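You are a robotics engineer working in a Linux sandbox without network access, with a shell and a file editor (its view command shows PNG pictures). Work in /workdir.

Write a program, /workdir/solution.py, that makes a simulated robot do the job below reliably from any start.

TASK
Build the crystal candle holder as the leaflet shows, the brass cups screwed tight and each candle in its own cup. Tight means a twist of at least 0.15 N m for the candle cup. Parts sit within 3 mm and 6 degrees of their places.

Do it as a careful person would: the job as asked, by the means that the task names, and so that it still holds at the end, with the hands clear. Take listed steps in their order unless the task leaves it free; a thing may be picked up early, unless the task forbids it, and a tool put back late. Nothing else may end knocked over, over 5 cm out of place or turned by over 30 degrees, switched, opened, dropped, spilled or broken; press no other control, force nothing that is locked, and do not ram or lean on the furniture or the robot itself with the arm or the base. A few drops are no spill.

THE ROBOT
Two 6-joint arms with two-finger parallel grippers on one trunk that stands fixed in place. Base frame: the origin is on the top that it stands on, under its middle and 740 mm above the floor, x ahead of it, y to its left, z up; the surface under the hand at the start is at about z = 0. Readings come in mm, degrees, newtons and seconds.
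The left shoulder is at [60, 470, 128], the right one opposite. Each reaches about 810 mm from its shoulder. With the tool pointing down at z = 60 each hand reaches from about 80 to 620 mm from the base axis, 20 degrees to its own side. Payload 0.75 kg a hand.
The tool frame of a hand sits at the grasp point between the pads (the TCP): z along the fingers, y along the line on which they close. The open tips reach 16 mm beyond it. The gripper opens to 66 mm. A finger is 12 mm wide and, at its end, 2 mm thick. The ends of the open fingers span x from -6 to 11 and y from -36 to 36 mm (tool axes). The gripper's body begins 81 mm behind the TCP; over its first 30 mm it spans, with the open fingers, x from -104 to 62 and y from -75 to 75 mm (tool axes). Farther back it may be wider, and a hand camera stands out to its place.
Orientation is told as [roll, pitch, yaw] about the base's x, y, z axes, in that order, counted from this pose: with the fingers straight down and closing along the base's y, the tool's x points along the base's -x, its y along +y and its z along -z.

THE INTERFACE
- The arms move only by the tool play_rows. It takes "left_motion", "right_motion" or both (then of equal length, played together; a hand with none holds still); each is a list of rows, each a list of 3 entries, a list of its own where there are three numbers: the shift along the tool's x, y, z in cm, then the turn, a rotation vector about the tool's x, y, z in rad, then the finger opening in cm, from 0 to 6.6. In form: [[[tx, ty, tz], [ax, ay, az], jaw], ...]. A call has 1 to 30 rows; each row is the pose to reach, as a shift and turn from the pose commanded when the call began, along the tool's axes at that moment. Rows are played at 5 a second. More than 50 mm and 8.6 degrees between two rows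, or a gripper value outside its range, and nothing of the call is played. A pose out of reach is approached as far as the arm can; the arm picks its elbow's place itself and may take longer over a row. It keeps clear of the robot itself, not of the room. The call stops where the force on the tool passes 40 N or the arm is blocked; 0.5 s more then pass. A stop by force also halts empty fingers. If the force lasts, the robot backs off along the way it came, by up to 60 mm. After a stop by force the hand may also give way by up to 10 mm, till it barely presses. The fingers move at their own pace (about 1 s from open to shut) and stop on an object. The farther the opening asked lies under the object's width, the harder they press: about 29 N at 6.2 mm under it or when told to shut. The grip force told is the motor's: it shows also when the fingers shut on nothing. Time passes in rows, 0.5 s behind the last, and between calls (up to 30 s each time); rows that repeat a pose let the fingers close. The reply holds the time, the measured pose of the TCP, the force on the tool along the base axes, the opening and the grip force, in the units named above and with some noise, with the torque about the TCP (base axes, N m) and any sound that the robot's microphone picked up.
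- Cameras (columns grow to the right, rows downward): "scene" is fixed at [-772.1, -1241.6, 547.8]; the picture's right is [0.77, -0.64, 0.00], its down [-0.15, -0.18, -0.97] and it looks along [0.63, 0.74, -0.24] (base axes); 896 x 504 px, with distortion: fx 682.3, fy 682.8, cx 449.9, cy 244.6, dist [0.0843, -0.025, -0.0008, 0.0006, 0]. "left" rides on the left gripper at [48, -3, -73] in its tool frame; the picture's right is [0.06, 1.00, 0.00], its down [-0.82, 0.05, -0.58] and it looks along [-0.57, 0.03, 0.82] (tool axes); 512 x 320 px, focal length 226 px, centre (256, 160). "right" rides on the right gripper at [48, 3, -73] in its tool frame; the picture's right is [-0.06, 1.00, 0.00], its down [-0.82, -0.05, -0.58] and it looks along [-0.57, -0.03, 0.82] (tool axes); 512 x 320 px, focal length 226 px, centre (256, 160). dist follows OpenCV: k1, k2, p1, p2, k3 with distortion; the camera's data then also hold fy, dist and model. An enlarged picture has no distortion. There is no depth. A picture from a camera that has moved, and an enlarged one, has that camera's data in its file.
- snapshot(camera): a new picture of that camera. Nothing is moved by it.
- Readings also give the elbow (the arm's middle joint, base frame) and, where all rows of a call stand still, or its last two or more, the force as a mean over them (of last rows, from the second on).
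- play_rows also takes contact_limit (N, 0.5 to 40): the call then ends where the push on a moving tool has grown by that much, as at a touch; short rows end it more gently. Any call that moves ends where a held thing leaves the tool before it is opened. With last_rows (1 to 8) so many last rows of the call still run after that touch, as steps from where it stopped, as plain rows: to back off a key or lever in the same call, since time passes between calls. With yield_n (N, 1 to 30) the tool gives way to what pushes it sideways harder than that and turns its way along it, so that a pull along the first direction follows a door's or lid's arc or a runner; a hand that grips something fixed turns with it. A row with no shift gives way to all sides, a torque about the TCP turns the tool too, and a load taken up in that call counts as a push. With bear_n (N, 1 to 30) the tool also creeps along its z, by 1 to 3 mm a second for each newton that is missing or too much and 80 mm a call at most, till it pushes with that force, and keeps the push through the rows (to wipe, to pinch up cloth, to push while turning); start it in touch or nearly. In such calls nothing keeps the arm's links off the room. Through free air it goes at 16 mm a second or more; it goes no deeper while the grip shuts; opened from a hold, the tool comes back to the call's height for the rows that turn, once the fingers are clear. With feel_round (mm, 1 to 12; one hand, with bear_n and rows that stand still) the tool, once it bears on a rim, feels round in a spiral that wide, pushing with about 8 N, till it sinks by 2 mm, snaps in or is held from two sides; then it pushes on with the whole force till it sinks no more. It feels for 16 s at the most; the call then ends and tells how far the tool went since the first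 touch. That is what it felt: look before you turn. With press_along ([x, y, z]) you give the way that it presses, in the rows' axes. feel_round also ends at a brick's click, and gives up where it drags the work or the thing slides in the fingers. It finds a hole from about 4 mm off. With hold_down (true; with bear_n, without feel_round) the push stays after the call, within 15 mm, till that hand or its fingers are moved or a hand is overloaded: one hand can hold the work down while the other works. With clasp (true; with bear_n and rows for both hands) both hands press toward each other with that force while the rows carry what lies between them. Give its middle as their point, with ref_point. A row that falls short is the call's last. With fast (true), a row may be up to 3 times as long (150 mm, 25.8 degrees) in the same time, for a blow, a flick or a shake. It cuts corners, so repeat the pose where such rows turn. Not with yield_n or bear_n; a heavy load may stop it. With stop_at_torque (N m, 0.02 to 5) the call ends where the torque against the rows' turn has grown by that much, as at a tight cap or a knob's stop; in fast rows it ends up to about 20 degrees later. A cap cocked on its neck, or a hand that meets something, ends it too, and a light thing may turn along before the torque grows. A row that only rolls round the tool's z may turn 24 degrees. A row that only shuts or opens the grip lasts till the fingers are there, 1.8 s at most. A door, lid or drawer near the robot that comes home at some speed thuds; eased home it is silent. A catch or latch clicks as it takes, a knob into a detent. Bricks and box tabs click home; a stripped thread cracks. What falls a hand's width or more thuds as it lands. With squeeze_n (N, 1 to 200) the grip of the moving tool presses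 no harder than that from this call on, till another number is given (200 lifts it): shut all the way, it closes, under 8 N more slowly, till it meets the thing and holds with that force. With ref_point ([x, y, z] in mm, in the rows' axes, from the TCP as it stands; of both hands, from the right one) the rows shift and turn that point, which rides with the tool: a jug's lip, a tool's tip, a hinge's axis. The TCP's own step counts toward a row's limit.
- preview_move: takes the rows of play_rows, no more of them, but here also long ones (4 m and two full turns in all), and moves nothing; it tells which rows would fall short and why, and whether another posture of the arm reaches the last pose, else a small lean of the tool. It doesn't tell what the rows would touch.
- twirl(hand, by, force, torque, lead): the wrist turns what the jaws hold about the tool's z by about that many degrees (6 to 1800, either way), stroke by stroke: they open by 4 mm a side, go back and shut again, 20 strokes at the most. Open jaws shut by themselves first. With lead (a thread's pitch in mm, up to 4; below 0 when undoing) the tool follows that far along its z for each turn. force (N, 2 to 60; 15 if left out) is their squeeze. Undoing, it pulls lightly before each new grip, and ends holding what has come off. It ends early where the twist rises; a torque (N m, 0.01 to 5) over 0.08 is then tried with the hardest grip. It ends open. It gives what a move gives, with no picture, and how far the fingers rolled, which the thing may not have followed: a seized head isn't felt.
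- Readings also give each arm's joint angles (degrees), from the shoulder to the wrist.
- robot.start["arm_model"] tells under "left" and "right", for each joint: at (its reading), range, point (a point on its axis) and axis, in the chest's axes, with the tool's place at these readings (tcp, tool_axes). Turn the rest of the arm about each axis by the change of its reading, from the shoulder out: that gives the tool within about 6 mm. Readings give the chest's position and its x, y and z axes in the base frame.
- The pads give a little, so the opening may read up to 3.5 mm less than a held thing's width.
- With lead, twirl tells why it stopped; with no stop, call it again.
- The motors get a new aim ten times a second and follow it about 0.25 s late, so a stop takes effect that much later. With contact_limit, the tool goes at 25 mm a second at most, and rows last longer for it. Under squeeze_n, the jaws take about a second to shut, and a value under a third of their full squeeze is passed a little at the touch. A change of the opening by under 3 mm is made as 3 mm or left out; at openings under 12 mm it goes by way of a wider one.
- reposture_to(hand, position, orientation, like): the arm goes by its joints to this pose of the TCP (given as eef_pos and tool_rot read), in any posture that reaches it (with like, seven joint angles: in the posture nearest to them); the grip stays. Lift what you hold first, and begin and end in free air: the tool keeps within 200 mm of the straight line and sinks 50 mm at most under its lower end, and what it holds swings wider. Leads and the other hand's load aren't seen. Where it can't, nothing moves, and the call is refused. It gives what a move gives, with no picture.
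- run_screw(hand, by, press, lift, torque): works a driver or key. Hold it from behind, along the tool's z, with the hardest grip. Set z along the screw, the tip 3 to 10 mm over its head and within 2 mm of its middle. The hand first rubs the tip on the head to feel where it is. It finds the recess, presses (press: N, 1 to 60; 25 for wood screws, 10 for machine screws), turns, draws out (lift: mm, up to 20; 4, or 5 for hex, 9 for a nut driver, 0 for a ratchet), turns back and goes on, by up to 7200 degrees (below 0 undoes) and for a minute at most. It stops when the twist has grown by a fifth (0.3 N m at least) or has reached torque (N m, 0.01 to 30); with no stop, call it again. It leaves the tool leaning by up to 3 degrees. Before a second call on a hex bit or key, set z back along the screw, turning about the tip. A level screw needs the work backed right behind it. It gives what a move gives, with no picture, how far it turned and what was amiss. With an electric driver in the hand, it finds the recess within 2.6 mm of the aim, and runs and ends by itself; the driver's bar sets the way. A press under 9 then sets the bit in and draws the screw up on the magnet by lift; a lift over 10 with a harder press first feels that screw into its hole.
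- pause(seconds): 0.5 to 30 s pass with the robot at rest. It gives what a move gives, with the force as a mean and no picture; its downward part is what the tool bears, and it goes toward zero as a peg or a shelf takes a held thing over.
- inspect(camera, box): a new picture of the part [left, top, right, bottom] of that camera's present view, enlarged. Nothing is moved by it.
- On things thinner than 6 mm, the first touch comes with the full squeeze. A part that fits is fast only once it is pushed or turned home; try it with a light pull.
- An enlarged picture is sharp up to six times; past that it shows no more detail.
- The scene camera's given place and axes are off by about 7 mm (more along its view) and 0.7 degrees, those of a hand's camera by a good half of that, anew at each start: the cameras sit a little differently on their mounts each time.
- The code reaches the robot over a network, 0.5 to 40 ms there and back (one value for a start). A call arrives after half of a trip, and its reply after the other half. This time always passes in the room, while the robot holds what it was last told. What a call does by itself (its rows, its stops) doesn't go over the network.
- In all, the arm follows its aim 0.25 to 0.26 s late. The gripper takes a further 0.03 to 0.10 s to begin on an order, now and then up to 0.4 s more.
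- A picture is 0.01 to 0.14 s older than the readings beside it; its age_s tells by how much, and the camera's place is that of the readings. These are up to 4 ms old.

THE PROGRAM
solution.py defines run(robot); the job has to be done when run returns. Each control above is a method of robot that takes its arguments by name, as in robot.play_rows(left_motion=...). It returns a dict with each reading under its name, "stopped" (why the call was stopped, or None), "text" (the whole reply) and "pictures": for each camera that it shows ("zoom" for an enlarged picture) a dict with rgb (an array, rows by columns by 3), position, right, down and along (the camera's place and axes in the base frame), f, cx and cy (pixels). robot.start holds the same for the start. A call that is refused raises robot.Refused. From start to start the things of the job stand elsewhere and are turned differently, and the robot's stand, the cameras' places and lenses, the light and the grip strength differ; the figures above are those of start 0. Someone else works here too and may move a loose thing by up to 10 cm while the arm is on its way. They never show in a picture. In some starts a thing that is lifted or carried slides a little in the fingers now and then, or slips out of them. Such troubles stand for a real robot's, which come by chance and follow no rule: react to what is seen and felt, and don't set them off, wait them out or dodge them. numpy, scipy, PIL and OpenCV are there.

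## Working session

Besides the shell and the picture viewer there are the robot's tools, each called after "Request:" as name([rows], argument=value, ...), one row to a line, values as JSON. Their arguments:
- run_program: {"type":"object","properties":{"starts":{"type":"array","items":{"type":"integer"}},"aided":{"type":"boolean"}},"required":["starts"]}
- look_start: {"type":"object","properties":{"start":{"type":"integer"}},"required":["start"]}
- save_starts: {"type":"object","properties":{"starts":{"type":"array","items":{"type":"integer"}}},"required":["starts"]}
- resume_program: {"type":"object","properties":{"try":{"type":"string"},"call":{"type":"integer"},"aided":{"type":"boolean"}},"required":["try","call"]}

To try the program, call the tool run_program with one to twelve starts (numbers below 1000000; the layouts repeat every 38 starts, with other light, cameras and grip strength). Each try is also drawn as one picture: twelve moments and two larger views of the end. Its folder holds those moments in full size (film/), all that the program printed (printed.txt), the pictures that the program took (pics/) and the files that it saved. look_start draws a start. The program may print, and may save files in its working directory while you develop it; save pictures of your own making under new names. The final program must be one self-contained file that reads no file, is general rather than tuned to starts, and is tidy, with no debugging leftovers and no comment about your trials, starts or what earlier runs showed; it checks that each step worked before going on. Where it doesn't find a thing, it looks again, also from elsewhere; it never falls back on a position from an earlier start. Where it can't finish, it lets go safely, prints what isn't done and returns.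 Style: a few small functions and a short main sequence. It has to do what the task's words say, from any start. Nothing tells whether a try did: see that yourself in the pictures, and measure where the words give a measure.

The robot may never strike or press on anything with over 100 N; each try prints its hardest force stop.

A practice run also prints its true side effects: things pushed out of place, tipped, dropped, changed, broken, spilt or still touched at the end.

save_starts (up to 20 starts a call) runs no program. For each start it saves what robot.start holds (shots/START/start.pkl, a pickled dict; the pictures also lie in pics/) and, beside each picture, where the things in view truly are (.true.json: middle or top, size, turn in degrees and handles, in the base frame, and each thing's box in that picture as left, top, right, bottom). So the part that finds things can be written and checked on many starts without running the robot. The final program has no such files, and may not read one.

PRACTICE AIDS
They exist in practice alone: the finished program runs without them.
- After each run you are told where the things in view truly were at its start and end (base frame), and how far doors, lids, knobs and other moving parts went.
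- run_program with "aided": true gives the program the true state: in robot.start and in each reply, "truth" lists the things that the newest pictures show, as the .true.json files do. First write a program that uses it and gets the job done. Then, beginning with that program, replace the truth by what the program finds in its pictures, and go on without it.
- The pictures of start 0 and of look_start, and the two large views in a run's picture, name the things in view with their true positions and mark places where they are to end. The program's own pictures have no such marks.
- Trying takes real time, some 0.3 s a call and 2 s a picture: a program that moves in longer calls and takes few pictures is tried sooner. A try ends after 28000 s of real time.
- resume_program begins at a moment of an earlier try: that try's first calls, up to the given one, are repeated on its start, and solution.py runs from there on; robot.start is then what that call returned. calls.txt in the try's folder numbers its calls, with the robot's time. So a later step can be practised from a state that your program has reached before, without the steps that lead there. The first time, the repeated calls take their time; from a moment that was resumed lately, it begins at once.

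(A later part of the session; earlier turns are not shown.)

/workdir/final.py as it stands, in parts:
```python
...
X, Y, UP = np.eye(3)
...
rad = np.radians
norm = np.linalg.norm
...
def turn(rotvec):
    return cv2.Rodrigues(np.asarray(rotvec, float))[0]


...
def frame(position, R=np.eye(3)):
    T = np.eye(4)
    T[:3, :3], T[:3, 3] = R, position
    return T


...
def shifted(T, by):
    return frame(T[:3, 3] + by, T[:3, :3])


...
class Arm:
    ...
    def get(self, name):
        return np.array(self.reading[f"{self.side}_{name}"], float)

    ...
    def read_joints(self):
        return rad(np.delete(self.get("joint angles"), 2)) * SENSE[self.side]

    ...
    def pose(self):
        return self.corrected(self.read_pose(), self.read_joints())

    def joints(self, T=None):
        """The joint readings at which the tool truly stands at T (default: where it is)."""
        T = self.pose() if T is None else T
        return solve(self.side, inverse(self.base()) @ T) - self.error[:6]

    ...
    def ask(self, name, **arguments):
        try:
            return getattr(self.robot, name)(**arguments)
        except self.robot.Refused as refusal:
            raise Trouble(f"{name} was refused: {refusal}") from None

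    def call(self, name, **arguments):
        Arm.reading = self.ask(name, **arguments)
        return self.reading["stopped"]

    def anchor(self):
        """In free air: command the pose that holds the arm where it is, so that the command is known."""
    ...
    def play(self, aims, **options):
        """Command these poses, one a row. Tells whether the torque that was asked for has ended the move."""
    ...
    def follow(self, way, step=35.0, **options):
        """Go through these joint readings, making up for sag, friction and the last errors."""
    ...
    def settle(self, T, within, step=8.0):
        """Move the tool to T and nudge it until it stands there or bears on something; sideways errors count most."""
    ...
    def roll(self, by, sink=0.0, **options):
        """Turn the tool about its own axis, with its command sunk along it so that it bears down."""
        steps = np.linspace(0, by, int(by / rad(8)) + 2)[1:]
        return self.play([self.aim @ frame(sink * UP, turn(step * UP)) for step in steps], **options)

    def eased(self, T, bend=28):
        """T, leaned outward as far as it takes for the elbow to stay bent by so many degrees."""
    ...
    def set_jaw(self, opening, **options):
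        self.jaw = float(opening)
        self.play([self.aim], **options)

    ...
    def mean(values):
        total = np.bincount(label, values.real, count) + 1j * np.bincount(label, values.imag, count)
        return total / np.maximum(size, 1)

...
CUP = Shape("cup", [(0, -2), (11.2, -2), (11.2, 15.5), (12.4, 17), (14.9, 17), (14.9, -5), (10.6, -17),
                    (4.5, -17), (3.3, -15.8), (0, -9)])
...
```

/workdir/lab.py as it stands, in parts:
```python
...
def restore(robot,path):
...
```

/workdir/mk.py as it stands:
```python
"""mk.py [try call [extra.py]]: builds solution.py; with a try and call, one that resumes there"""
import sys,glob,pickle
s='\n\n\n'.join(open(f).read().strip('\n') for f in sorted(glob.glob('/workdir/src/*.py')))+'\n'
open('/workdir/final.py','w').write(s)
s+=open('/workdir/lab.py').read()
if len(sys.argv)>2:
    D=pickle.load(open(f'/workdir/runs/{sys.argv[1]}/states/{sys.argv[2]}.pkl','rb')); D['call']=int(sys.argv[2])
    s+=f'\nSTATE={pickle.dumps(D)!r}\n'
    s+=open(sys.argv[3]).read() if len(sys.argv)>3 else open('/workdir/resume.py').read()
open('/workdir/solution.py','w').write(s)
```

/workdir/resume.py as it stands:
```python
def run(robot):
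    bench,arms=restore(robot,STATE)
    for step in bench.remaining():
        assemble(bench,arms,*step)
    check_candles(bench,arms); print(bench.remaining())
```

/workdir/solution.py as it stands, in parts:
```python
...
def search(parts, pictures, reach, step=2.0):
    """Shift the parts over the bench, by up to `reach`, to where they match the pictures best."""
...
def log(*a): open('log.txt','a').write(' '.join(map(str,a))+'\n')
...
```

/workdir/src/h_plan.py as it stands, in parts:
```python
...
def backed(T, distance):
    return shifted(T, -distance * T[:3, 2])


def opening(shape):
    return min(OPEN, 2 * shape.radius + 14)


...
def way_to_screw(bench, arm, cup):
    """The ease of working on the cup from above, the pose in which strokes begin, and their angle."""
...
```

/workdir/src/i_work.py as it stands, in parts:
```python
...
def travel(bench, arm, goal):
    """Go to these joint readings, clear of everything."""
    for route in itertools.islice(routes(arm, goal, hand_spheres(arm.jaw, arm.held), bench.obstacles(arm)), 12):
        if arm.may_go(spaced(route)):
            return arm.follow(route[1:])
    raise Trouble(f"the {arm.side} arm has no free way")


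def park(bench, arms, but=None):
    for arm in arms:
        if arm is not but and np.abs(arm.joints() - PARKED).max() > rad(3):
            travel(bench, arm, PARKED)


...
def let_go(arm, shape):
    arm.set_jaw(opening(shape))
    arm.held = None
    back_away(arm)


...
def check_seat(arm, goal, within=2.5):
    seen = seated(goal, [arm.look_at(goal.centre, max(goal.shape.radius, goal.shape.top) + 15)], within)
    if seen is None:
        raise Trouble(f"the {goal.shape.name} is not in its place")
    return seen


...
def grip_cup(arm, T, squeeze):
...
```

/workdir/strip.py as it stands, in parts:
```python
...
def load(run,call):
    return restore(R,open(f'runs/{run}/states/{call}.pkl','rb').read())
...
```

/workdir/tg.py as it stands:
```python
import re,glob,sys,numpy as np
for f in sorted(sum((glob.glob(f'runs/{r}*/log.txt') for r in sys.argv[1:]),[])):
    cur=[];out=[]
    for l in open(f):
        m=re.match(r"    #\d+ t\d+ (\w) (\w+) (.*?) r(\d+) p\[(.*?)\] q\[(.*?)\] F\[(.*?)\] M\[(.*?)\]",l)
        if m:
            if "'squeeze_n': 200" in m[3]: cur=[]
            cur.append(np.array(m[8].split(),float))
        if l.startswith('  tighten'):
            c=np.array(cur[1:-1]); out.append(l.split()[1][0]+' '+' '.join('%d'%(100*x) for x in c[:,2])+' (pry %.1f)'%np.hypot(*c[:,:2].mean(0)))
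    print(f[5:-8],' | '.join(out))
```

Request:
run_program(starts=[230,232,236,238,239,241])

```text
start 230: the program ran to its end; ended at 1516 s after 1257 calls; force stops 0; side effects: none; picture: runs/041_start230/film.png
truly, at the start (base frame, mm): crystal ball middle [104.0, 321.0, 19.0], turned -178.0 degrees; spool spacer middle [276.0, 341.0, 16.0], turned 63.0 degrees; crystal ball middle [467.0, 441.0, 19.0], turned -48.0 degrees; drip dish middle [317.0, -215.0, 16.0], turned -124.0 degrees; green candle middle [220.0, -7.0, 59.0], turned -90.0 degrees; crystal ball middle [287.0, 470.0, 19.0], turned 86.0 degrees; spool spacer middle [84.0, 97.0, 7.0], turned 39.0 degrees; crystal ball middle [388.0, 274.0, 28.0], turned -167.0 degrees; spool spacer middle [257.0, 106.0, 16.0], turned 115.0 degrees; crystal ball middle [390.0, 355.0, 28.0], turned -90.0 degrees; drip dish middle [116.0, -66.0, 7.0], turned 55.0 degrees; cream candle middle [220.0, -52.0, 59.0], turned -90.0 degrees; crystal ball middle [508.0, 341.0, 19.0], turned 173.0 degrees; drip dish middle [400.0, -130.0, 16.0], turned -90.0 degrees; pink candle middle [220.0, 38.0, 59.0], turned -90.0 degrees; candle cup middle [235.0, -127.0, 26.0], turned -60.0 degrees
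truly, at the end (base frame, mm): crystal ball middle [352.0, 73.0, 166.0], turned 107.0 degrees; crystal ball middle [352.0, 73.0, 114.0], turned 7.0 degrees; drip dish middle [353.0, 173.0, 140.0], turned 126.0 degrees; green candle middle [352.0, 174.0, 201.0], turned 10.0 degrees; crystal ball middle [352.0, 173.0, 114.0], turned 69.0 degrees; crystal ball middle [351.0, -27.0, 62.0], turned 132.0 degrees; crystal ball middle [352.0, 73.0, 62.0], turned -45.0 degrees; drip dish middle [352.0, 73.0, 192.0], turned -89.0 degrees; cream candle middle [352.0, 73.0, 253.0], turned -120.0 degrees; crystal ball middle [353.0, 173.0, 62.0], turned -107.0 degrees; drip dish middle [352.0, -27.0, 88.0], turned -120.0 degrees; pink candle middle [351.0, -26.0, 149.0], turned -75.0 degrees; candle cup middle [351.0, -26.0, 106.0], turned 16.0 degrees; candle cup middle [352.0, 174.0, 158.0], turned -165.0 degrees; candle cup middle [352.0, 74.0, 210.0], turned 138.0 degrees
the left arm was stopped: stopped in row 5 (left hand): the held thing left the tool; the commanded pose is now the measured one

start 232: the program ran to its end; ended at 1444 s after 1132 calls; force stops 0; side effects: none; picture: runs/041_start232/film.png
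truly, at the start (base frame, mm): crystal ball middle [361.0, 472.0, 19.0], turned -149.0 degrees; spool spacer middle [291.0, 161.0, 16.0], turned -164.0 degrees; crystal ball middle [183.0, 177.0, 19.0], turned -48.0 degrees; drip dish middle [159.0, -124.0, 7.0], turned 92.0 degrees; green candle middle [270.0, -7.0, 59.0], turned -90.0 degrees; crystal ball middle [360.0, 355.0, 28.0], turned -90.0 degrees; spool spacer middle [176.0, 426.0, 7.0], turned -178.0 degrees; crystal ball middle [339.0, 297.0, 28.0], turned 2.0 degrees; spool spacer middle [534.0, 426.0, 7.0], turned 89.0 degrees; crystal ball middle [440.0, 297.0, 28.0], turned -99.0 degrees; drip dish middle [365.0, -130.0, 16.0], turned -90.0 degrees; cream candle middle [270.0, -52.0, 59.0], turned -90.0 degrees; crystal ball middle [86.0, 206.0, 19.0], turned 53.0 degrees; drip dish middle [450.0, -130.0, 16.0], turned -90.0 degrees; pink candle middle [270.0, 38.0, 59.0], turned -90.0 degrees; candle cup middle [301.0, -208.0, 26.0], turned -90.0 degrees
truly, at the end (base frame, mm): crystal ball middle [400.0, 174.0, 114.0], turned -164.0 degrees; spool spacer middle [400.0, 75.0, 88.0], turned -60.0 degrees; crystal ball middle [400.0, 75.0, 114.0], turned -118.0 degrees; drip dish middle [400.0, 74.0, 192.0], turned 148.0 degrees; green candle middle [400.0, 175.0, 201.0], turned 10.0 degrees; crystal ball middle [400.0, 74.0, 62.0], turned 20.0 degrees; spool spacer middle [400.0, 75.0, 140.0], turned 2.0 degrees; crystal ball middle [400.0, 174.0, 62.0], turned 62.0 degrees; spool spacer middle [400.0, 174.0, 88.0], turned 90.0 degrees; crystal ball middle [400.0, -26.0, 62.0], turned -141.0 degrees; drip dish middle [400.0, 174.0, 140.0], turned -26.0 degrees; cream candle middle [400.0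, 75.0, 253.0], turned -103.0 degrees; crystal ball middle [400.0, 75.0, 166.0], turned 37.0 degrees; drip dish middle [400.0, -25.0, 88.0], turned -65.0 degrees; pink candle middle [400.0, -25.0, 149.0], turned -90.0 degrees; candle cup middle [400.0, -26.0, 106.0], turned -4.0 degrees

start 236: the program ran to its end; ended at 1473 s after 1280 calls; force stops 0; side effects: none; picture: runs/041_start236/film.png
truly, at the start (base frame, mm): crystal ball middle [336.0, 418.0, 19.0], turned -141.0 degrees; spool spacer middle [113.0, 345.0, 7.0], turned -120.0 degrees; crystal ball middle [176.0, 216.0, 28.0], turned -94.0 degrees; drip dish middle [230.0, -180.0, 16.0], turned -90.0 degrees; green candle middle [220.0, -57.0, 59.0], turned -90.0 degrees; crystal ball middle [503.0, 303.0, 19.0], turned 80.0 degrees; spool spacer middle [168.0, 144.0, 13.0], turned -76.0 degrees; crystal ball middle [395.0, 235.0, 28.0], turned 118.0 degrees; spool spacer middle [234.0, 82.0, 16.0], turned -85.0 degrees; crystal ball middle [328.0, 313.0, 28.0], turned -102.0 degrees; drip dish middle [368.0, -178.0, 16.0], turned 162.0 degrees; cream candle middle [220.0, -102.0, 59.0], turned -90.0 degrees; crystal ball middle [38.0, 226.0, 19.0], turned 21.0 degrees; drip dish middle [494.0, -289.0, 7.0], turned -125.0 degrees; pink candle middle [220.0, -12.0, 59.0], turned -90.0 degrees; candle cup middle [127.0, -81.0, 17.0], turned -155.0 degrees
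truly, at the end (base frame, mm): crystal ball middle [351.0, 125.0, 114.0], turned -155.0 degrees; crystal ball middle [351.0, -75.0, 62.0], turned -111.0 degrees; drip dish middle [351.0, 25.0, 192.0], turned -126.0 degrees; green candle middle [350.0, 125.0, 201.0], turned 11.0 degrees; crystal ball middle [350.0, 25.0, 114.0], turned 146.0 degrees; crystal ball middle [350.0, 125.0, 62.0], turned 179.0 degrees; crystal ball middle [351.0, 25.0, 62.0], turned -137.0 degrees; drip dish middle [351.0, 125.0, 140.0], turned 41.0 degrees; cream candle middle [351.0, 25.0, 253.0], turned 15.0 degrees; crystal ball middle [351.0, 25.0, 166.0], turned 5.0 degrees; drip dish middle [351.0, -74.0, 88.0], turned -165.0 degrees; pink candle middle [351.0, -75.0, 149.0], turned 165.0 degrees; candle cup middle [351.0, -75.0, 106.0], turned -41.0 degrees; candle cup middle [351.0, 25.0, 210.0], turned 132.0 degrees; candle cup middle [351.0, 125.0, 158.0], turned 147.0 degrees
the left arm was stopped: stopped in row 4 (left hand): the held thing left the tool; the commanded pose is now the measured one

start 238: the program ran to its end; ended at 1400 s after 1087 calls; force stops 0; side effects: none; picture: runs/041_start238/film.png
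truly, at the start (base frame, mm): crystal ball middle [252.0, 445.0, 19.0], turned 19.0 degrees; spool spacer middle [272.0, 39.0, 16.0], turned 169.0 degrees; crystal ball middle [515.0, 296.0, 19.0], turned 23.0 degrees; drip dish middle [51.0, -103.0, 7.0], turned -17.0 degrees; green candle middle [220.0, -57.0, 59.0], turned -90.0 degrees; crystal ball middle [203.0, 75.0, 28.0], turned 143.0 degrees; spool spacer middle [247.0, 176.0, 16.0], turned 169.0 degrees; crystal ball middle [114.0, 100.0, 19.0], turned 124.0 degrees; spool spacer middle [72.0, 216.0, 7.0], turned 95.0 degrees; crystal ball middle [333.0, 429.0, 19.0], turned -120.0 degrees; drip dish middle [302.0, -216.0, 16.0], turned 78.0 degrees; cream candle middle [220.0, -102.0, 59.0], turned -90.0 degrees; crystal ball middle [344.0, 215.0, 28.0], turned -110.0 degrees; drip dish middle [492.0, -299.0, 7.0], turned 136.0 degrees; pink candle middle [220.0, -12.0, 59.0], turned -90.0 degrees; candle cup middle [52.0, -223.0, 17.0], turned 173.0 degrees
truly, at the end (base frame, mm): crystal ball middle [350.0, 124.0, 114.0], turned 4.0 degrees; spool spacer middle [351.0, 23.0, 140.0], turned 38.0 degrees; crystal ball middle [351.0, 23.0, 114.0], turned 94.0 degrees; drip dish middle [351.0, 25.0, 192.0], turned -83.0 degrees; green candle middle [351.0, 124.0, 201.0], turned 10.0 degrees; crystal ball middle [351.0, 123.0, 62.0], turned -121.0 degrees; spool spacer middle [351.0, 24.0, 88.0], turned 135.0 degrees; crystal ball middle [351.0, -76.0, 62.0], turned 33.0 degrees; crystal ball middle [351.0, 24.0, 166.0], turned -135.0 degrees; drip dish middle [350.0, 123.0, 140.0], turned -32.0 degrees; cream candle middle [351.0, 24.0, 253.0], turned 1.0 degrees; crystal ball middle [350.0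, 23.0, 62.0], turned -20.0 degrees; drip dish middle [351.0, -76.0, 88.0], turned 161.0 degrees; pink candle middle [351.0, -76.0, 149.0], turned 165.0 degrees; candle cup middle [351.0, 24.0, 210.0], turned -119.0 degrees; candle cup middle [351.0, 124.0, 158.0], turned -107.0 degrees

start 239: the program ran to its end; ended at 1521 s after 1266 calls; force stops 0; side effects: none; picture: runs/041_start239/film.png
truly, at the start (base frame, mm): crystal ball middle [490.0, 399.0, 19.0], turned 52.0 degrees; spool spacer middle [357.0, 347.0, 13.0], turned 30.0 degrees; crystal ball middle [48.0, 196.0, 19.0], turned -115.0 degrees; drip dish middle [69.0, -108.0, 7.0], turned -118.0 degrees; green candle middle [220.0, -57.0, 59.0], turned -90.0 degrees; crystal ball middle [301.0, 243.0, 28.0], turned 102.0 degrees; spool spacer middle [255.0, 93.0, 16.0], turned 100.0 degrees; crystal ball middle [131.0, 140.0, 19.0], turned -26.0 degrees; spool spacer middle [390.0, 443.0, 7.0], turned 157.0 degrees; crystal ball middle [221.0, 437.0, 19.0], turned -114.0 degrees; drip dish middle [315.0, -180.0, 16.0], turned -90.0 degrees; cream candle middle [220.0, -102.0, 59.0], turned -90.0 degrees; crystal ball middle [438.0, 304.0, 28.0], turned -93.0 degrees; drip dish middle [466.0, -273.0, 8.0], turned -176.0 degrees; pink candle middle [220.0, -12.0, 59.0], turned -90.0 degrees; candle cup middle [200.0, -288.0, 26.0], turned 18.0 degrees
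truly, at the end (base frame, mm): crystal ball middle [352.0, 125.0, 62.0], turned 88.0 degrees; spool spacer middle [351.0, 24.0, 140.0], turned -172.0 degrees; crystal ball middle [352.0, 124.0, 114.0], turned -126.0 degrees; drip dish middle [351.0, 124.0, 140.0], turned 17.0 degrees; green candle middle [351.0, 125.0, 201.0], turned 10.0 degrees; crystal ball middle [351.0, 24.0, 62.0], turned 157.0 degrees; spool spacer middle [351.0, 124.0, 88.0], turned 15.0 degrees; crystal ball middle [352.0, -75.0, 62.0], turned -119.0 degrees; spool spacer middle [352.0, 24.0, 88.0], turned 106.0 degrees; crystal ball middle [352.0, 25.0, 166.0], turned 17.0 degrees; drip dish middle [352.0, -75.0, 88.0], turned 151.0 degrees; cream candle middle [351.0, 24.0, 253.0], turned 15.0 degrees; crystal ball middle [352.0, 24.0, 114.0], turned -153.0 degrees; drip dish middle [351.0, 24.0, 192.0], turned -77.0 degrees; pink candle middle [351.0, -75.0, 149.0], turned 165.0 degrees; candle cup middle [351.0, 25.0, 210.0], turned 86.0 degrees
a spool is not where it was seen

start 241: the program ran to its end; ended at 1494 s after 1215 calls; force stops 0; side effects: none; picture: runs/041_start241/film.png
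truly, at the start (base frame, mm): crystal ball middle [302.0, 436.0, 19.0], turned 126.0 degrees; spool spacer middle [385.0, 290.0, 16.0], turned 178.0 degrees; crystal ball middle [274.0, 319.0, 28.0], turned -26.0 degrees; drip dish middle [72.0, -215.0, 7.0], turned 151.0 degrees; green candle middle [220.0, -57.0, 59.0], turned -90.0 degrees; crystal ball middle [300.0, 245.0, 28.0], turned 2.0 degrees; spool spacer middle [115.0, 140.0, 7.0], turned -121.0 degrees; crystal ball middle [224.0, 110.0, 28.0], turned -89.0 degrees; spool spacer middle [100.0, 218.0, 7.0], turned -175.0 degrees; crystal ball middle [511.0, 307.0, 19.0], turned -157.0 degrees; drip dish middle [163.0, -205.0, 11.0], turned 91.0 degrees; cream candle middle [220.0, -102.0, 59.0], turned -90.0 degrees; crystal ball middle [449.0, 411.0, 19.0], turned 49.0 degrees; drip dish middle [280.0, -296.0, 13.0], turned 107.0 degrees; pink candle middle [220.0, -12.0, 59.0], turned -90.0 degrees; candle cup middle [442.0, -270.0, 26.0], turned -68.0 degrees
truly, at the end (base frame, mm): crystal ball middle [351.0, 124.0, 62.0], turned 78.0 degrees; spool spacer middle [351.0, 124.0, 88.0], turned 178.0 degrees; crystal ball middle [351.0, -76.0, 62.0], turned 29.0 degrees; drip dish middle [350.0, 124.0, 140.0], turned -119.0 degrees; green candle middle [351.0, 124.0, 201.0], turned 10.0 degrees; crystal ball middle [351.0, 24.0, 166.0], turned 11.0 degrees; crystal ball middle [351.0, 24.0, 62.0], turned -30.0 degrees; crystal ball middle [351.0, 24.0, 114.0], turned -77.0 degrees; drip dish middle [351.0, -76.0, 88.0], turned 61.0 degrees; cream candle middle [351.0, 24.0, 253.0], turned 17.0 degrees; crystal ball middle [351.0, 124.0, 114.0], turned 34.0 degrees; drip dish middle [351.0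, 24.0, 192.0], turned -86.0 degrees; pink candle middle [351.0, -75.0, 149.0], turned 165.0 degrees; candle cup middle [351.0, 24.0, 210.0], turned 2.0 degrees; candle cup middle [351.0, 124.0, 158.0], turned -18.0 degrees; candle cup middle [351.0, -76.0, 106.0], turned -7.0 degrees
a ball is not where it was seen
```

```bash
cd /workdir && python tg.py 041 | cut -c1-190; grep -h 'STEP candle short' runs/039_start231/log.txt runs/041_start232/log.txt; cat > undo.py <<'EOF'
def run(robot):
    bench,arms=restore(robot,STATE)
    for arm in arms: arm.anchor()
    for rod in ("short","medium","tall"):
        cup = bench.stacks[rod][-1]
        (comfort, T, stroke), arm = max(((way_to_screw(bench, arm, cup), arm) for arm in arms), key=lambda way: way[0][0])
        park(bench, arms, but=arm)
        arm.jaw, lookout = opening(CUP), arm.joints(arm.eased(backed(T, 32)))
        travel(bench, arm, lookout)
        T = shifted(T, (check_seat(arm, cup, within=6).centre - cup.centre) * [1, 1, 0])
        arm.settle(arm.eased(backed(T, 24)), within=2)
        grip_cup(arm, T @ frame(0, turn((stroke / 2 + rad(20)) * UP)), 200)
        out=[]; q0=arm.read_joints()[5]
        for _ in range(30):
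            arm.roll(-rad(0.7 if _<16 else 2.5)); m=[]
            for k in range(4):
                arm.call("pause",seconds=0.5); m.append(arm.get("wrist_torque")[2])
            out.append(int(round(-100*np.mean(m))))
        print(rod,arm.side,out,'rolled',np.degrees(arm.read_joints()[5]-q0).round())
        let_go(arm,CUP); arm.follow([lookout])
EOF
C=$(grep 'STEP candle short' runs/039_start231/log.txt | awk '{print $5}'); echo $C; python mk.py 039_start231 $C undo.py
```

```text
041_start230 T 8 15 20 21 26 28 (pry 0.0) | T 23 23 25 28 (pry 0.1) | T 23 25 20 23 27 28 (pry 0.1)
041_start232 T 30 (pry 0.0) | T 20 23 26 28 (pry 0.1) | T 24 19 27 26 31 (pry 0.1)
041_start236 T 23 27 25 30 (pry 0.0) | F 8 6 2 5 5 6 4 6 8 9 6 7 4 8 (pry 0.2) | T 18 25 25 24 31 (pry 0.1) | T 15 18 18 21 21 19 23 26 26 27 32 (pry 0.2)
041_start238 T 22 21 27 31 (pry 0.1) | T 22 23 28 (pry 0.1) | T 21 20 25 26 25 35 (pry 0.3)
041_start239 T 25 26 28 (pry 0.1) | T 23 22 28 (pry 0.1) | T 24 27 23 24 24 19 19 15 11 14 20 26 30 (pry 0.1)
041_start241 T 2 18 28 (pry 0.0) | T 22 30 (pry 0.2) | T 19 16 5 21 21 25 27 22 23 28 (pry 0.1)
STEP candle short call 966 real 2008
STEP candle short call 843 real 2036
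966
```

Request:
resume_program(try="039_start231", call=966)

```text
start 231: the program ran to its end; ended at 1810 s after 488 calls; force stops 0; side effects: none; picture: runs/042_start231/film.png
truly, at the start (base frame, mm): crystal ball middle [121.0, 138.0, 28.0], turned 132.0 degrees; crystal ball middle [290.0, 280.0, 28.0], turned 91.0 degrees; drip dish middle [182.0, -206.0, 16.0], turned 130.0 degrees; green candle middle [120.0, -57.0, 59.0], turned -90.0 degrees; spool spacer middle [129.0, 52.0, 16.0], turned 171.0 degrees; crystal ball middle [-65.0, 207.0, 19.0], turned -147.0 degrees; spool spacer middle [359.0, 267.0, 12.0], turned -86.0 degrees; crystal ball middle [197.0, 392.0, 19.0], turned 106.0 degrees; drip dish middle [67.0, -275.0, 12.0], turned -80.0 degrees; cream candle middle [120.0, -102.0, 59.0], turned -90.0 degrees; crystal ball middle [377.0, 401.0, 19.0], turned -30.0 degrees; drip dish middle [377.0, -264.0, 7.0], turned 159.0 degrees; pink candle middle [120.0, -12.0, 59.0], turned -90.0 degrees; candle cup middle [5.0, -123.0, 17.0], turned 169.0 degrees; candle cup middle [143.0, -317.0, 15.0], turned -4.0 degrees; candle cup middle [285.0, -234.0, 26.0], turned 14.0 degrees
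truly, at the end (base frame, mm): crystal ball middle [251.0, -76.0, 62.0], turned 88.0 degrees; spool spacer middle [251.0, 24.0, 88.0], turned 108.0 degrees; crystal ball middle [251.0, 124.0, 62.0], turned -169.0 degrees; drip dish middle [250.0, 124.0, 140.0], turned 133.0 degrees; green candle middle [120.0, -57.0, 59.0], turned -90.0 degrees; crystal ball middle [251.0, 24.0, 166.0], turned -107.0 degrees; spool spacer middle [251.0, 124.0, 88.0], turned 156.0 degrees; crystal ball middle [250.0, 24.0, 62.0], turned 13.0 degrees; spool spacer middle [251.0, 25.0, 140.0], turned 31.0 degrees; crystal ball middle [251.0, 124.0, 114.0], turned 92.0 degrees; drip dish middle [250.0, 25.0, 192.0], turned -126.0 degrees; cream candle middle [120.0, -102.0, 59.0], turned -90.0 degrees; crystal ball middle [251.0, 24.0, 114.0], turned 16.0 degrees; drip dish middle [251.0, -75.0, 88.0], turned -61.0 degrees; pink candle middle [120.0, -12.0, 59.0], turned -90.0 degrees; candle cup middle [251.0, -76.0, 106.0], turned -64.0 degrees
short right [2, 12, 6, 10, 6, 9, 3, 5, -4, 9, 8, 12, 10, 10, 10, 8, 10, 11, 8, 11, 7, 12, 8, 10, 6, 10, 9, 9, 6, 33] rolled -46.0
medium left [6, 10, 6, 8, 7, 10, 11, 8, 11, 8, 9, 10, 6, 9, 10, 10, 9, 8, 7, 8, 7, 10, 9, 9, 8, 6, 7, 8, 9, 6] rolled -46.0
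tall left [3, 11, 14, 10, 11, 8, 11, 10, 10, 9, 8, 10, 8, 9, 8, 6, 8, 7, 11, 11, 9, 6, 8, 10, 10, 6, 9, 7, 6, 8] rolled -45.0
```

```bash
cd /workdir; ls runs | tr '\n' ' '; ls *.py | tr '\n' ' '; for f in runs/*/solution.py; do if tail -40 $f | cut -c1-200 | grep -q 'roll(-\|undo'; then echo; echo $f; fi; done
```

```text
010_start5 011_start5 012_start5 013_start5 014_start0 014_start12 014_start13 014_start23 014_start27 014_start3 015_start38 015_start41 016_start41 017_start38 017_start41 017_start5 018_start5 019_start38 019_start41 019_start5 020_start38 021_start38 022_start38 023_start38 024_start38 025_start38 026_start11 026_start19 026_start2 026_start4 027_start38 028_start22 028_start31 028_start40 028_start42 028_start51 028_start79 029_start38 030_start79 031_start117 031_start14 031_start24 031_start69 031_start8 031_start80 032_start80 033_start114 033_start115 033_start119 033_start120 033_start121 033_start123 033_start124 033_start126 033_start129 033_start130 033_start131 033_start132 034_start119 035_start152 035_start153 035_start157 035_start158 035_start159 035_start164 036_start199 036_start205 036_start206 036_start207 036_start208 036_start210 037_start211 037_start213 037_start215 037_start216 037_start217 037_start218 038_start219 038_start220 038_start222 038_start223 038_start224 038_start225 039_start226 039_start227 039_start229 039_start231 039_start245 039_start257 040_start227 041_start230 041_start232 041_start236 041_start238 041_start239 041_start241 042_start231 body.py body2.py d_exp.py dev.py e1.py e2.py e3.py e4.py e5.py ed.py exp.py final.py fs.py ih.py iht.py jit.py kin.py lab.py lf.py mem.py mk.py montage.py off1.py off2.py off3.py one.py plan_views.py resume.py solution.py st.py strip.py t.py t1.py t2.py t3.py t4.py t5.py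 t6.py t7.py t8.py tg.py undo.py vb.py vh.py vl.py x.py 
runs/020_start38/solution.py

runs/042_start231/solution.py
```

```bash
cd /workdir && grep -v '^          err' runs/042_start231/log.txt | awk '/squeeze_n/{c++} c==3' | head -32 | sed 's/p\[.*q\[/q[/' | cut -c1-150; echo; grep -v '^          err' runs/039_start231/log.txt | awk '/  screw/{c++} c==3' | grep -B22 -m1 '  tighten' | cut -c1-260
```

```text
    #1301 t1657 l play_rows {'squeeze_n': 200} r1 q[-66.  27.  52.  -2. 101.  20.] F[ 2.6 -5.  -0.2] M[0.04 0.25 0.1 ] w29.0 
    #1302 t1658 l play_rows  r1 q[-66.  27.  52.  -2. 101.  20.] F[ 4.  -7.8  3. ] M[ 0.07  0.22 -0.02] w29.0 
    #1303 t1659 l pause {'seconds': 0.5} r0 q[-66.  27.  52.  -2. 101.  20.] F[ 3.4 -7.6  2.2] M[ 0.07  0.22 -0.04] w29.0 
    #1304 t1660 l pause {'seconds': 0.5} r0 q[-66.  27.  52.  -2. 101.  20.] F[ 3.5 -7.1  1.2] M[0.08 0.23 0.01] w29.0 
    #1305 t1661 l pause {'seconds': 0.5} r0 q[-66.  27.  52.  -2. 101.  20.] F[ 2.9 -7.9  1.4] M[ 0.1   0.26 -0.05] w29.0 
    #1306 t1662 l pause {'seconds': 0.5} r0 q[-66.  27.  52.  -2. 101.  20.] F[ 3.4 -7.   0.9] M[ 0.08  0.25 -0.04] w29.0 
    #1307 t1663 l play_rows  r1 q[-66.  27.  52.  -2. 101.  20.] F[ 0.6  0.  -0.2] M[-0.17  0.05 -0.26] w29.0 
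    #1308 t1664 l pause {'seconds': 0.5} r0 q[-66.  27.  52.  -2. 101.  19.] F[ 0.5  0.5 -2.4] M[-0.18 -0.07 -0.14] w29.0 
    #1309 t1665 l pause {'seconds': 0.5} r0 q[-66.  27.  52.  -2. 101.  19.] F[ 0.2  0.  -2.1] M[-0.18 -0.09 -0.13] w29.0 
    #1310 t1666 l pause {'seconds': 0.5} r0 q[-66.  27.  52.  -2. 101.  19.] F[ 1.3  0.2 -1.5] M[-0.2  -0.09 -0.12] w29.0 
    #1311 t1667 l pause {'seconds': 0.5} r0 q[-66.  27.  52.  -2. 101.  19.] F[-0.2 -0.5 -1.3] M[-0.15 -0.09 -0.06] w29.0 
    #1312 t1668 l play_rows  r1 q[-66.  27.  52.  -2. 101.  19.] F[ 3.3 -5.2  0.7] M[ 0.    0.19 -0.23] w29.0 
    #1313 t1669 l pause {'seconds': 0.5} r0 q[-66.  27.  52.  -2. 101.  19.] F[ 3.  -4.5  0.4] M[ 0.06  0.24 -0.15] w29.0 
    #1314 t1670 l pause {'seconds': 0.5} r0 q[-66.  27.  52.  -2. 101.  19.] F[ 3.3 -5.2  0.2] M[ 0.07  0.27 -0.11] w29.0 
    #1315 t1671 l pause {'seconds': 0.5} r0 q[-66.  27.  52.  -2. 101.  19.] F[ 2.5 -4.6 -0.1] M[ 0.04  0.25 -0.1 ] w29.0 
    #1316 t1672 l pause {'seconds': 0.5} r0 q[-66.  27.  52.  -2. 101.  19.] F[ 0.3  0.7 -1.3] M[-0.18 -0.03 -0.2 ] w29.0 
    #1317 t1673 l play_rows  r1 q[-66.  27.  52.  -2. 101.  18.] F[ 3.4 -4.5  0.1] M[-0.13  0.03 -0.24] w29.0 
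    #1318 t1674 l pause {'seconds': 0.5} r0 q[-66.  27.  52.  -2. 101.  18.] F[ 1.4 -3.7  0.2] M[-0.08  0.12 -0.12] w29.0 
    #1319 t1675 l pause {'seconds': 0.5} r0 q[-66.  27.  52.  -2. 101.  18.] F[ 2.8 -2.9 -0.1] M[-0.15  0.07 -0.1 ] w29.0 
    #1320 t1676 l pause {'seconds': 0.5} r0 q[-66.  27.  52.  -2. 101.  18.] F[ 2.3 -4.3  0.2] M[-0.13  0.12 -0.09] w29.0 
    #1321 t1677 l pause {'seconds': 0.5} r0 q[-66.  27.  52.  -2. 101.  18.] F[ 2.3 -3.8  0.1] M[-0.13  0.06 -0.07] w29.0 
    #1322 t1678 l play_rows  r1 q[-66.  27.  52.  -2. 101.  18.] F[ 0.6  0.3 -2.2] M[-0.15  0.01 -0.19] w29.0 
    #1323 t1679 l pause {'seconds': 0.5} r0 q[-66.  27.  52.  -2. 101.  18.] F[ 0.3  0.6 -1.3] M[-0.19 -0.04 -0.08] w29.0 
    #1324 t1680 l pause {'seconds': 0.5} r0 q[-66.  27.  52.  -2. 101.  18.] F[ 0.7 -0.4 -1.8] M[-0.21 -0.08 -0.09] w29.0 
    #1325 t1681 l pause {'seconds': 0.5} r0 q[-66.  27.  52.  -2. 101.  18.] F[ 0.4 -0.1 -1.8] M[-0.17 -0.05 -0.08] w29.0 
    #1326 t1682 l pause {'seconds': 0.5} r0 q[-66.  27.  52.  -2. 101.  17.] F[ 1.9 -3.7  0.5] M[ 0.    0.23 -0.19] w29.0 
    #1327 t1683 l play_rows  r1 q[-66.  27.  52.  -2. 101.  17.] F[ 1.   2.5 -3.7] M[-0.21 -0.04 -0.26] w29.0 
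    #1328 t1684 l pause {'seconds': 0.5} r0 q[-66.  27.  52.  -2. 101.  16.] F[-0.3  1.6 -3.3] M[-0.19 -0.13 -0.12] w29.0 
    #1329 t1685 l pause {'seconds': 0.5} r0 q[-66.  27.  52.  -2. 101.  16.] F[-0.1  2.9 -3.7] M[-0.25  0.   -0.1 ] w29.0 
    #1330 t1686 l pause {'seconds': 0.5} r0 q[-66.  27.  52.  -2. 101.  16.] F[ 0.8  1.1 -3.3] M[-0.2  -0.04 -0.08] w29.0 
    #1331 t1687 l pause {'seconds': 0.5} r0 q[-66.  27.  52.  -2. 101.  16.] F[-0.7  1.5 -3.8] M[-0.19 -0.04 -0.04] w29.0 
    #1332 t1688 l play_rows  r1 q[-66.  27.  52.  -2. 100.  16.] F[ 2.9 -4.6 -0.6] M[-0.14  0.06 -0.22] w29.0 

    #941 t1258 l play_rows {'stop_at_torque': 0.12} r29 p[253.4  26.2 225.8] q[-66.  26.  53.  -2. 100. 114.] F[-0.3 -1.   9. ] M[0.26 0.1  0.07] w28.5 
    #942 t1259 l play_rows  r1 p[252.7  26.4 226. ] q[-66.  26.  53.  -2. 100. 114.] F[-1.7  2.1 -1.1] M[-0.03  0.   -0.06] w43.5 
    #943 t1266 l play_rows  r29 p[254.3  26.5 225.1] q[ -66.   27.   52.   -2.  101. -115.] F[-1.5  4.1 -1.8] M[-0.08  0.01 -0.05] w43.5 
    #944 t1267 l play_rows {'squeeze_n': 16} r1 p[253.1  26.5 225.1] q[ -66.   27.   52.   -2.  101. -115.] F[-1.1  2.6  0.6] M[-0.02 -0.1  -0.05] w29.5 
    #945 t1275 l play_rows {'stop_at_torque': 0.12} r29 p[252.3  26.1 224.3] q[-66.  26.  53.  -2. 100. 114.] F[-2.9  3.9  0.4] M[-0.11 -0.02  0.05] w29.5 
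    #946 t1277 l play_rows  r1 p[251.7  26.2 224.3] q[-66.  26.  53.  -2. 100. 115.] F[-0.6  3.  -1.5] M[-0.06 -0.05  0.  ] w43.5 
    #947 t1283 l play_rows  r29 p[253.9  26.6 226. ] q[ -66.   27.   52.   -2.  101. -115.] F[-3.   5.8 -3.5] M[-0.03 -0.04 -0.02] w43.5 
    #948 t1285 l play_rows {'squeeze_n': 16} r1 p[253.6  26.4 226.5] q[ -66.   27.   52.   -2.  101. -115.] F[-3.8  5.9  0.5] M[-0.07  0.   -0.09] w29.2 
    #949 t1294 l play_rows {'stop_at_torque': 0.12} r29 p[253.5  26.1 224.6] q[-66.  26.  53.  -2. 100.  84.] F[ 0.8  2.6 -0.1] M[-0.08 -0.15 -0.17] w28.5 ['stopped in row 26 (left hand): the torque grew by the amount asked; the commanded pose is now the measu
    #950 t1295 l pause {'seconds': 0.5} r0 p[253.5  26.1 224.6] q[-66.  26.  53.  -2. 100.  84.] F[-0.7  2.3 -0.3] M[-0.02 -0.16 -0.09] w28.5 
    #951 t1295 l reposture_to  r0 p[253.5  26.1 224.6] q[-66.  26.  53.  -2. 100.  84.] F[-0.8  1.7 -2. ] M[-0.11 -0.06 -0.02] w28.5 
    #952 t1296 l play_rows  r1 p[253.3  26.4 224.7] q[-66.  26.  53.  -2. 100.  84.] F[-0.3  2.  -1.9] M[-0.04 -0.02 -0.02] w43.5 
    #953 t1300 l play_rows  r13 p[254.   25.9 227.6] q[-66.  27.  52.  -2. 101. -14.] F[-1.7  3.9 -1.4] M[-0.02  0.01 -0.05] w43.5 
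    #954 t1301 l play_rows {'squeeze_n': 200} r1 p[253.3  25.5 227.7] q[-66.  27.  52.  -2. 101. -15.] F[-2.6  6.  -0.4] M[-0.24  0.06 -0.01] w29.0 
    #955 t1302 l play_rows  r1 p[253.4  25.3 227.7] q[-66.  27.  52.  -2. 101. -13.] F[-1.4 -0.5  1.4] M[0.05 0.06 0.2 ] w29.0 
    #956 t1302 l play_rows  r1 p[253.5  25.1 227.7] q[-66.  27.  52.  -2. 101. -10.] F[-1.3  0.6  0.3] M[0.   0.08 0.1 ] w28.8 
    #957 t1303 l play_rows  r1 p[253.2  25.6 227.7] q[-66.  27.  52.  -2. 101.  -7.] F[-2.   5.3 -0.2] M[-0.12 -0.03  0.19] w28.5 
    #958 t1304 l play_rows  r1 p[253.2  25.5 227.7] q[-66.  27.  52.  -2. 101.  -4.] F[-0.5  1.5  0.1] M[0.   0.12 0.2 ] w28.2 
    #959 t1304 l play_rows  r1 p[253.2  25.5 227.7] q[-66.  27.  52.  -2. 101.  -1.] F[-4.2  4.8 -0.1] M[0.01 0.04 0.26] w28.2 
    #960 t1305 l play_rows  r1 p[253.3  25.3 227.7] q[-66.  27.  52.  -2. 101.   2.] F[-0.2 -1.1  3. ] M[0.04 0.06 0.24] w28.2 
    #961 t1306 l play_rows  r1 p[253.2  25.3 227.7] q[-66.  27.  52.  -2. 101.   5.] F[-1.2 -0.1  1.1] M[0.04 0.15 0.3 ] w28.2 
    #962 t1307 l play_rows  r1 p[253.3  26.2 227.4] q[-66.  27.  52.  -2. 101.   6.] F[-2.2  6.4 -3.3] M[-0.07  0.02  0.05] w44.2 
  tighten True
```

```bash
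cd /workdir && python - <<'EOF'
import re,numpy as np
L=[l for l in open('runs/042_start231/log.txt') if l.startswith('    #')]
cur=None; R=[]
for l in L:
    if "squeeze_n': 200" in l: cur=[]; R.append(cur); continue
    if cur is not None and 'play_rows  r1 ' in l and float(l.split(' w')[-1].split()[0])<35:
        cur.append(int(round(-100*float(re.search(r'M\[([^\]]*)\]',l).group(1).split()[2]))))
for r in R: print(r)
EOF
tail -32 runs/020_start38/solution.py | cut -c1-170; cat runs/020_start38/printed.txt | cut -c1-250 | head -20
```

```text
[21, 18, 17, 21, 15, 15, 7, 10, -4, 12, 19, 24, 24, 25, 23, 20, 12, 19, 16, 14, 12, 15, 11, 11, 9, 9, 9, 8, 7, 33]
[5, 21, 14, 19, 23, 21, 22, 26, 26, 21, 22, 22, 21, 20, 17, 16, 21, 18, 15, 15, 16, 12, 14, 12, 11, 12, 13, 10, 9, 11]
[2, 26, 23, 24, 19, 26, 22, 21, 23, 21, 21, 19, 21, 19, 17, 17, 18, 16, 16, 16, 16, 16, 18, 13, 11, 16, 11, 14, 9, 11]
STATE=b'\x80\x04\x95W\x10\x00\x00\x00\x00\x00\x00}\x94(\x8c\x05bench\x94}\x94(\x8c\x03mat\x94\x8c\x16numpy._core.multiarray\x94\x8c\x0c_reconstruct\x94\x93\x94\x8c\x05num
def run(robot):
    bench,arms=restore(robot,STATE); arm=arms[1]; goal=bench.seat(CUP,'short')
    arm.jaw=0; arm.held=Part(CUP,[2.4,0,17.3],unit(np.array([-.11,.01,-.99]))); arm.anchor()
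    lower(arm,goal,1,3); log(offset(arm,goal))
    def raw(aims,**o):
        st=arm.call('play_rows',**arm.rows(aims),**o); arm.aim=aims[-1]
        if st: arm.anchor()
        return st
    def turn_by(deg,rowdeg,**o):
        n=int(abs(deg)/rowdeg+.99); A=arm.aim
        return raw([A@frame([0,0,rad(deg)*(i+1)/n/6.28],turn(rad(deg)*(i+1)/n*UP)) for i in range(n)],**o)
    def centre(q6):
        q=arm.joints(frame(goal.centre+UP*19,DOWN)); q[5]=rad(q6); arm.follow([q]); arm.settle(arm.pose_at(q),.8,4)
    arm.set_jaw(44)
    for k in range(7):
        centre(-150)
        arm.set_jaw(0,squeeze_n=8)
        st=turn_by(300,24,stop_at_torque=0.1)
        if st: break
        arm.set_jaw(44)
        check_seat(arm,goal)
    arm.set_jaw(44); check_seat(arm,goal)
    for sq in (5,8,12):
        centre(-100); arm.set_jaw(0,squeeze_n=sq); log('squeeze',sq,arm.get('finger_force'))
        for d in (1,1,1,1,2,2,4,8): turn_by(d,2)
        arm.set_jaw(44)
    centre(-100); arm.set_jaw(0,squeeze_n=200); log('undo',arm.get('finger_force'))
    for d in (1,1,1,1,1,1,2,2): turn_by(-d,2)
    log('redo')
    for d in (4,2,2,2,2,2,2,4,4,8,16,32): turn_by(d,2)
    arm.set_jaw(44); check_seat(arm,goal)
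```

```bash
cd /workdir && cat > undo2.py <<'EOF'
def run(robot):
    bench,arms=restore(robot,STATE)
    for arm in arms: arm.anchor()
    for rod in ("medium","short"):
        cup = bench.stacks[rod][-1]
        (comfort, T, stroke), arm = max(((way_to_screw(bench, arm, cup), arm) for arm in arms), key=lambda way: way[0][0])
        def ang():
            th=arm.ask("snapshot",camera=arm.side)["truth"]; th=th["things"] if isinstance(th,dict) else th
            c=[t for t in th if "cup" in t["name"] and norm(np.array(t["centre"])-cup.centre)<20]
            return [v for t in c for k,v in t.items() if k in("turn","turned","yaw","turn_deg","yaw_deg")] or c
        park(bench, arms, but=arm)
        arm.jaw, lookout = opening(CUP), arm.joints(arm.eased(backed(T, 32)))
        travel(bench, arm, lookout)
        T = shifted(T, (check_seat(arm, cup, within=6).centre - cup.centre) * [1, 1, 0])
        arm.settle(arm.eased(backed(T, 24)), within=2)
        print(rod,arm.side,'start',ang())
        def steps(n,d):
            out=[]
            for _ in range(n):
                arm.play([arm.aim@frame(0,turn(rad(d)*UP))]); out.append(int(round(100*arm.get("wrist_torque")[2])))
            return out
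        mid=T @ frame(0, turn((stroke / 2) * UP))
        arm.follow([arm.joints(mid)]); print(' open hand',steps(8,3),steps(8,-3))
        for d in (3,3,3,-3,-3,-3,-3,-3,3,3,3,3,3):
            s=grip_cup(arm, mid@frame(0,turn(-rad(4*d)*UP)), 200); f=arm.get("finger_force")
            out=steps(8,d); off=norm((arm.pose()-s)[:2,3]); arm.set_jaw(opening(CUP))
            print(' ',d,out,'mean',round(np.mean(out[1:])),'cup',ang(),'off %.1f grip %.0f'%(off,f))
        let_go(arm,CUP); arm.follow([lookout])
EOF
python mk.py 039_start231 966 undo2.py; python -c "
import json,glob;print(json.load(open(glob.glob('shots/0/pics/*.true.json')[0]))['things'][0])"
```

```text
{'name': 'crystal ball', 'centre': [378.0, 244.0, 28.0], 'size': [45.0, 45.0, 38.0], 'yaw': 121.0, 'tilt': 0, 'foot_top_z': [9.0, 47.0], 'box': [413, 260, 429, 276]}
```

Request:
resume_program(try="039_start231", call=966, aided=true)

```text
start 231: the program ran to its end; ended at 1619 s after 379 calls; force stops 0; side effects: none; picture: runs/043_start231/film.png
truly, at the start (base frame, mm): crystal ball middle [121.0, 138.0, 28.0], turned 132.0 degrees; crystal ball middle [290.0, 280.0, 28.0], turned 91.0 degrees; drip dish middle [182.0, -206.0, 16.0], turned 130.0 degrees; green candle middle [120.0, -57.0, 59.0], turned -90.0 degrees; spool spacer middle [129.0, 52.0, 16.0], turned 171.0 degrees; crystal ball middle [-65.0, 207.0, 19.0], turned -147.0 degrees; spool spacer middle [359.0, 267.0, 12.0], turned -86.0 degrees; crystal ball middle [197.0, 392.0, 19.0], turned 106.0 degrees; drip dish middle [67.0, -275.0, 12.0], turned -80.0 degrees; cream candle middle [120.0, -102.0, 59.0], turned -90.0 degrees; crystal ball middle [377.0, 401.0, 19.0], turned -30.0 degrees;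 drip dish middle [377.0, -264.0, 7.0], turned 159.0 degrees; pink candle middle [120.0, -12.0, 59.0], turned -90.0 degrees; candle cup middle [5.0, -123.0, 17.0], turned 169.0 degrees; candle cup middle [143.0, -317.0, 15.0], turned -4.0 degrees; candle cup middle [285.0, -234.0, 26.0], turned 14.0 degrees
truly, at the end (base frame, mm): crystal ball middle [251.0, -76.0, 62.0], turned 87.0 degrees; spool spacer middle [252.0, 24.0, 88.0], turned 107.0 degrees; crystal ball middle [253.0, 124.0, 62.0], turned -170.0 degrees; drip dish middle [253.0, 124.0, 140.0], turned 132.0 degrees; green candle middle [121.0, -57.0, 59.0], turned -90.0 degrees; crystal ball middle [252.0, 24.0, 166.0], turned -109.0 degrees; spool spacer middle [253.0, 124.0, 88.0], turned 155.0 degrees; crystal ball middle [251.0, 24.0, 62.0], turned 12.0 degrees; spool spacer middle [252.0, 25.0, 140.0], turned 29.0 degrees; crystal ball middle [253.0, 124.0, 114.0], turned 90.0 degrees; drip dish middle [251.0, 25.0, 192.0], turned -127.0 degrees; cream candle middle [121.0, -102.0, 59.0], turned -90.0 degrees; crystal ball middle [252.0, 24.0, 114.0], turned 15.0 degrees; drip dish middle [251.0, -75.0, 88.0], turned -62.0 degrees; pink candle middle [121.0, -12.0, 59.0], turned -90.0 degrees; candle cup middle [251.0, -76.0, 106.0], turned -116.0 degrees
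medium left start []
 open hand [5, 4, 6, 2, 5, 4, 3, 4] [-5, -6, -4, -1, -6, -3, -3, -4]
  3 [29, 31, 34, 39, 47, 48, 53, 51] mean 43 cup [] off 0.7 grip 33
  3 [37, 27, 22, 19, 5, 19, 36, 47] mean 25 cup [] off 0.8 grip 33
  3 [36, 32, 25, 22, 18, 8, 36, 52] mean 28 cup [] off 0.2 grip 33
  -3 [-24, -40, -48, -48, -38, -39, -28, -30] mean -39 cup [] off 0.9 grip 34
  -3 [-29, -25, -23, -23, -22, -19, -17, -14] mean -20 cup [] off 0.1 grip 33
  -3 [-14, -14, -10, -12, -10, -13, -10, -6] mean -11 cup [] off 0.8 grip 33
  -3 [-10, -8, -3, -4, -7, -7, -6, -10] mean -6 cup [] off 1.2 grip 33
  -3 [-6, -8, -7, -4, -10, -3, -6, -6] mean -6 cup [] off 0.4 grip 33
  3 [9, 10, 7, 8, 9, 10, 5, 8] mean 8 cup [] off 0.2 grip 33
  3 [8, 3, 8, 8, 6, 10, 9, 11] mean 8 cup [] off 0.5 grip 33
  3 [7, 13, 15, 14, 13, 18, 17, 14] mean 15 cup [] off 0.4 grip 34
  3 [17, 19, 21, 27, 24, 28, 22, 14] mean 22 cup [] off 1.2 grip 33
  3 [31, 35, 32, 41, 45, 48, 53, 55] mean 44 cup [] off 0.6 grip 33
short right start [-103.0]
 open hand [3, 5, 3, 1, 6, 2, 0, 45] [-3, -7, -6, -3, -2, -2, -5, -7]
  3 [26, 36, 39, 44, 35, 38, 34, 29] mean 36 cup [-114.0] off 0.5 grip 33
  3 [15, 30, 37, 49, 49, 45, 40, 16] mean 38 cup [-116.0] off 3.5 grip 33
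  3 [19, 10, 31, 46, 53, 50, 44, 43] mean 40 cup [-118.0] off 2.2 grip 34
  -3 [-26, -22, -11, -13, -28, -43, -49, -45] mean -30 cup [-113.0] off 0.5 grip 33
  -3 [-35, -29, -29, -24, -17, -19, -31, -43] mean -27 cup [-112.0] off 1.5 grip 33
  -3 [-34, -31, -25, -26, -22, -19, -19, -17] mean -23 cup [-89.0] off 0.1 grip 33
  -3 [-13, -13, -9, -8, -10, -9, -10, -4] mean -9 cup [-65.0] off 0.4 grip 33
  -3 [-8, -7, -5, -9, -7, -6, -8, -5] mean -7 cup [-42.0] off 0.4 grip 33
  3 [12, 8, 8, 9, 8, 6, 8, 6] mean 8 cup [-66.0] off 0.3 grip 33
  3 [10, 6, 9, 11, 10, 12, 20, 18] mean 12 cup [-89.0] off 0.2 grip 33
  3 [14, 20, 19, 19, 5, 20, 25, 27] mean 19 cup [-102.0] off 0.8 grip 33
  3 [28, 32, 39, 46, 43, 40, 35, 31] mean 38 cup [-114.0] off 0.6 grip 33
  3 [19, 30, 42, 50, 47, 44, 40, 12] mean 38 cup [-116.0] off 2.9 grip 33
```

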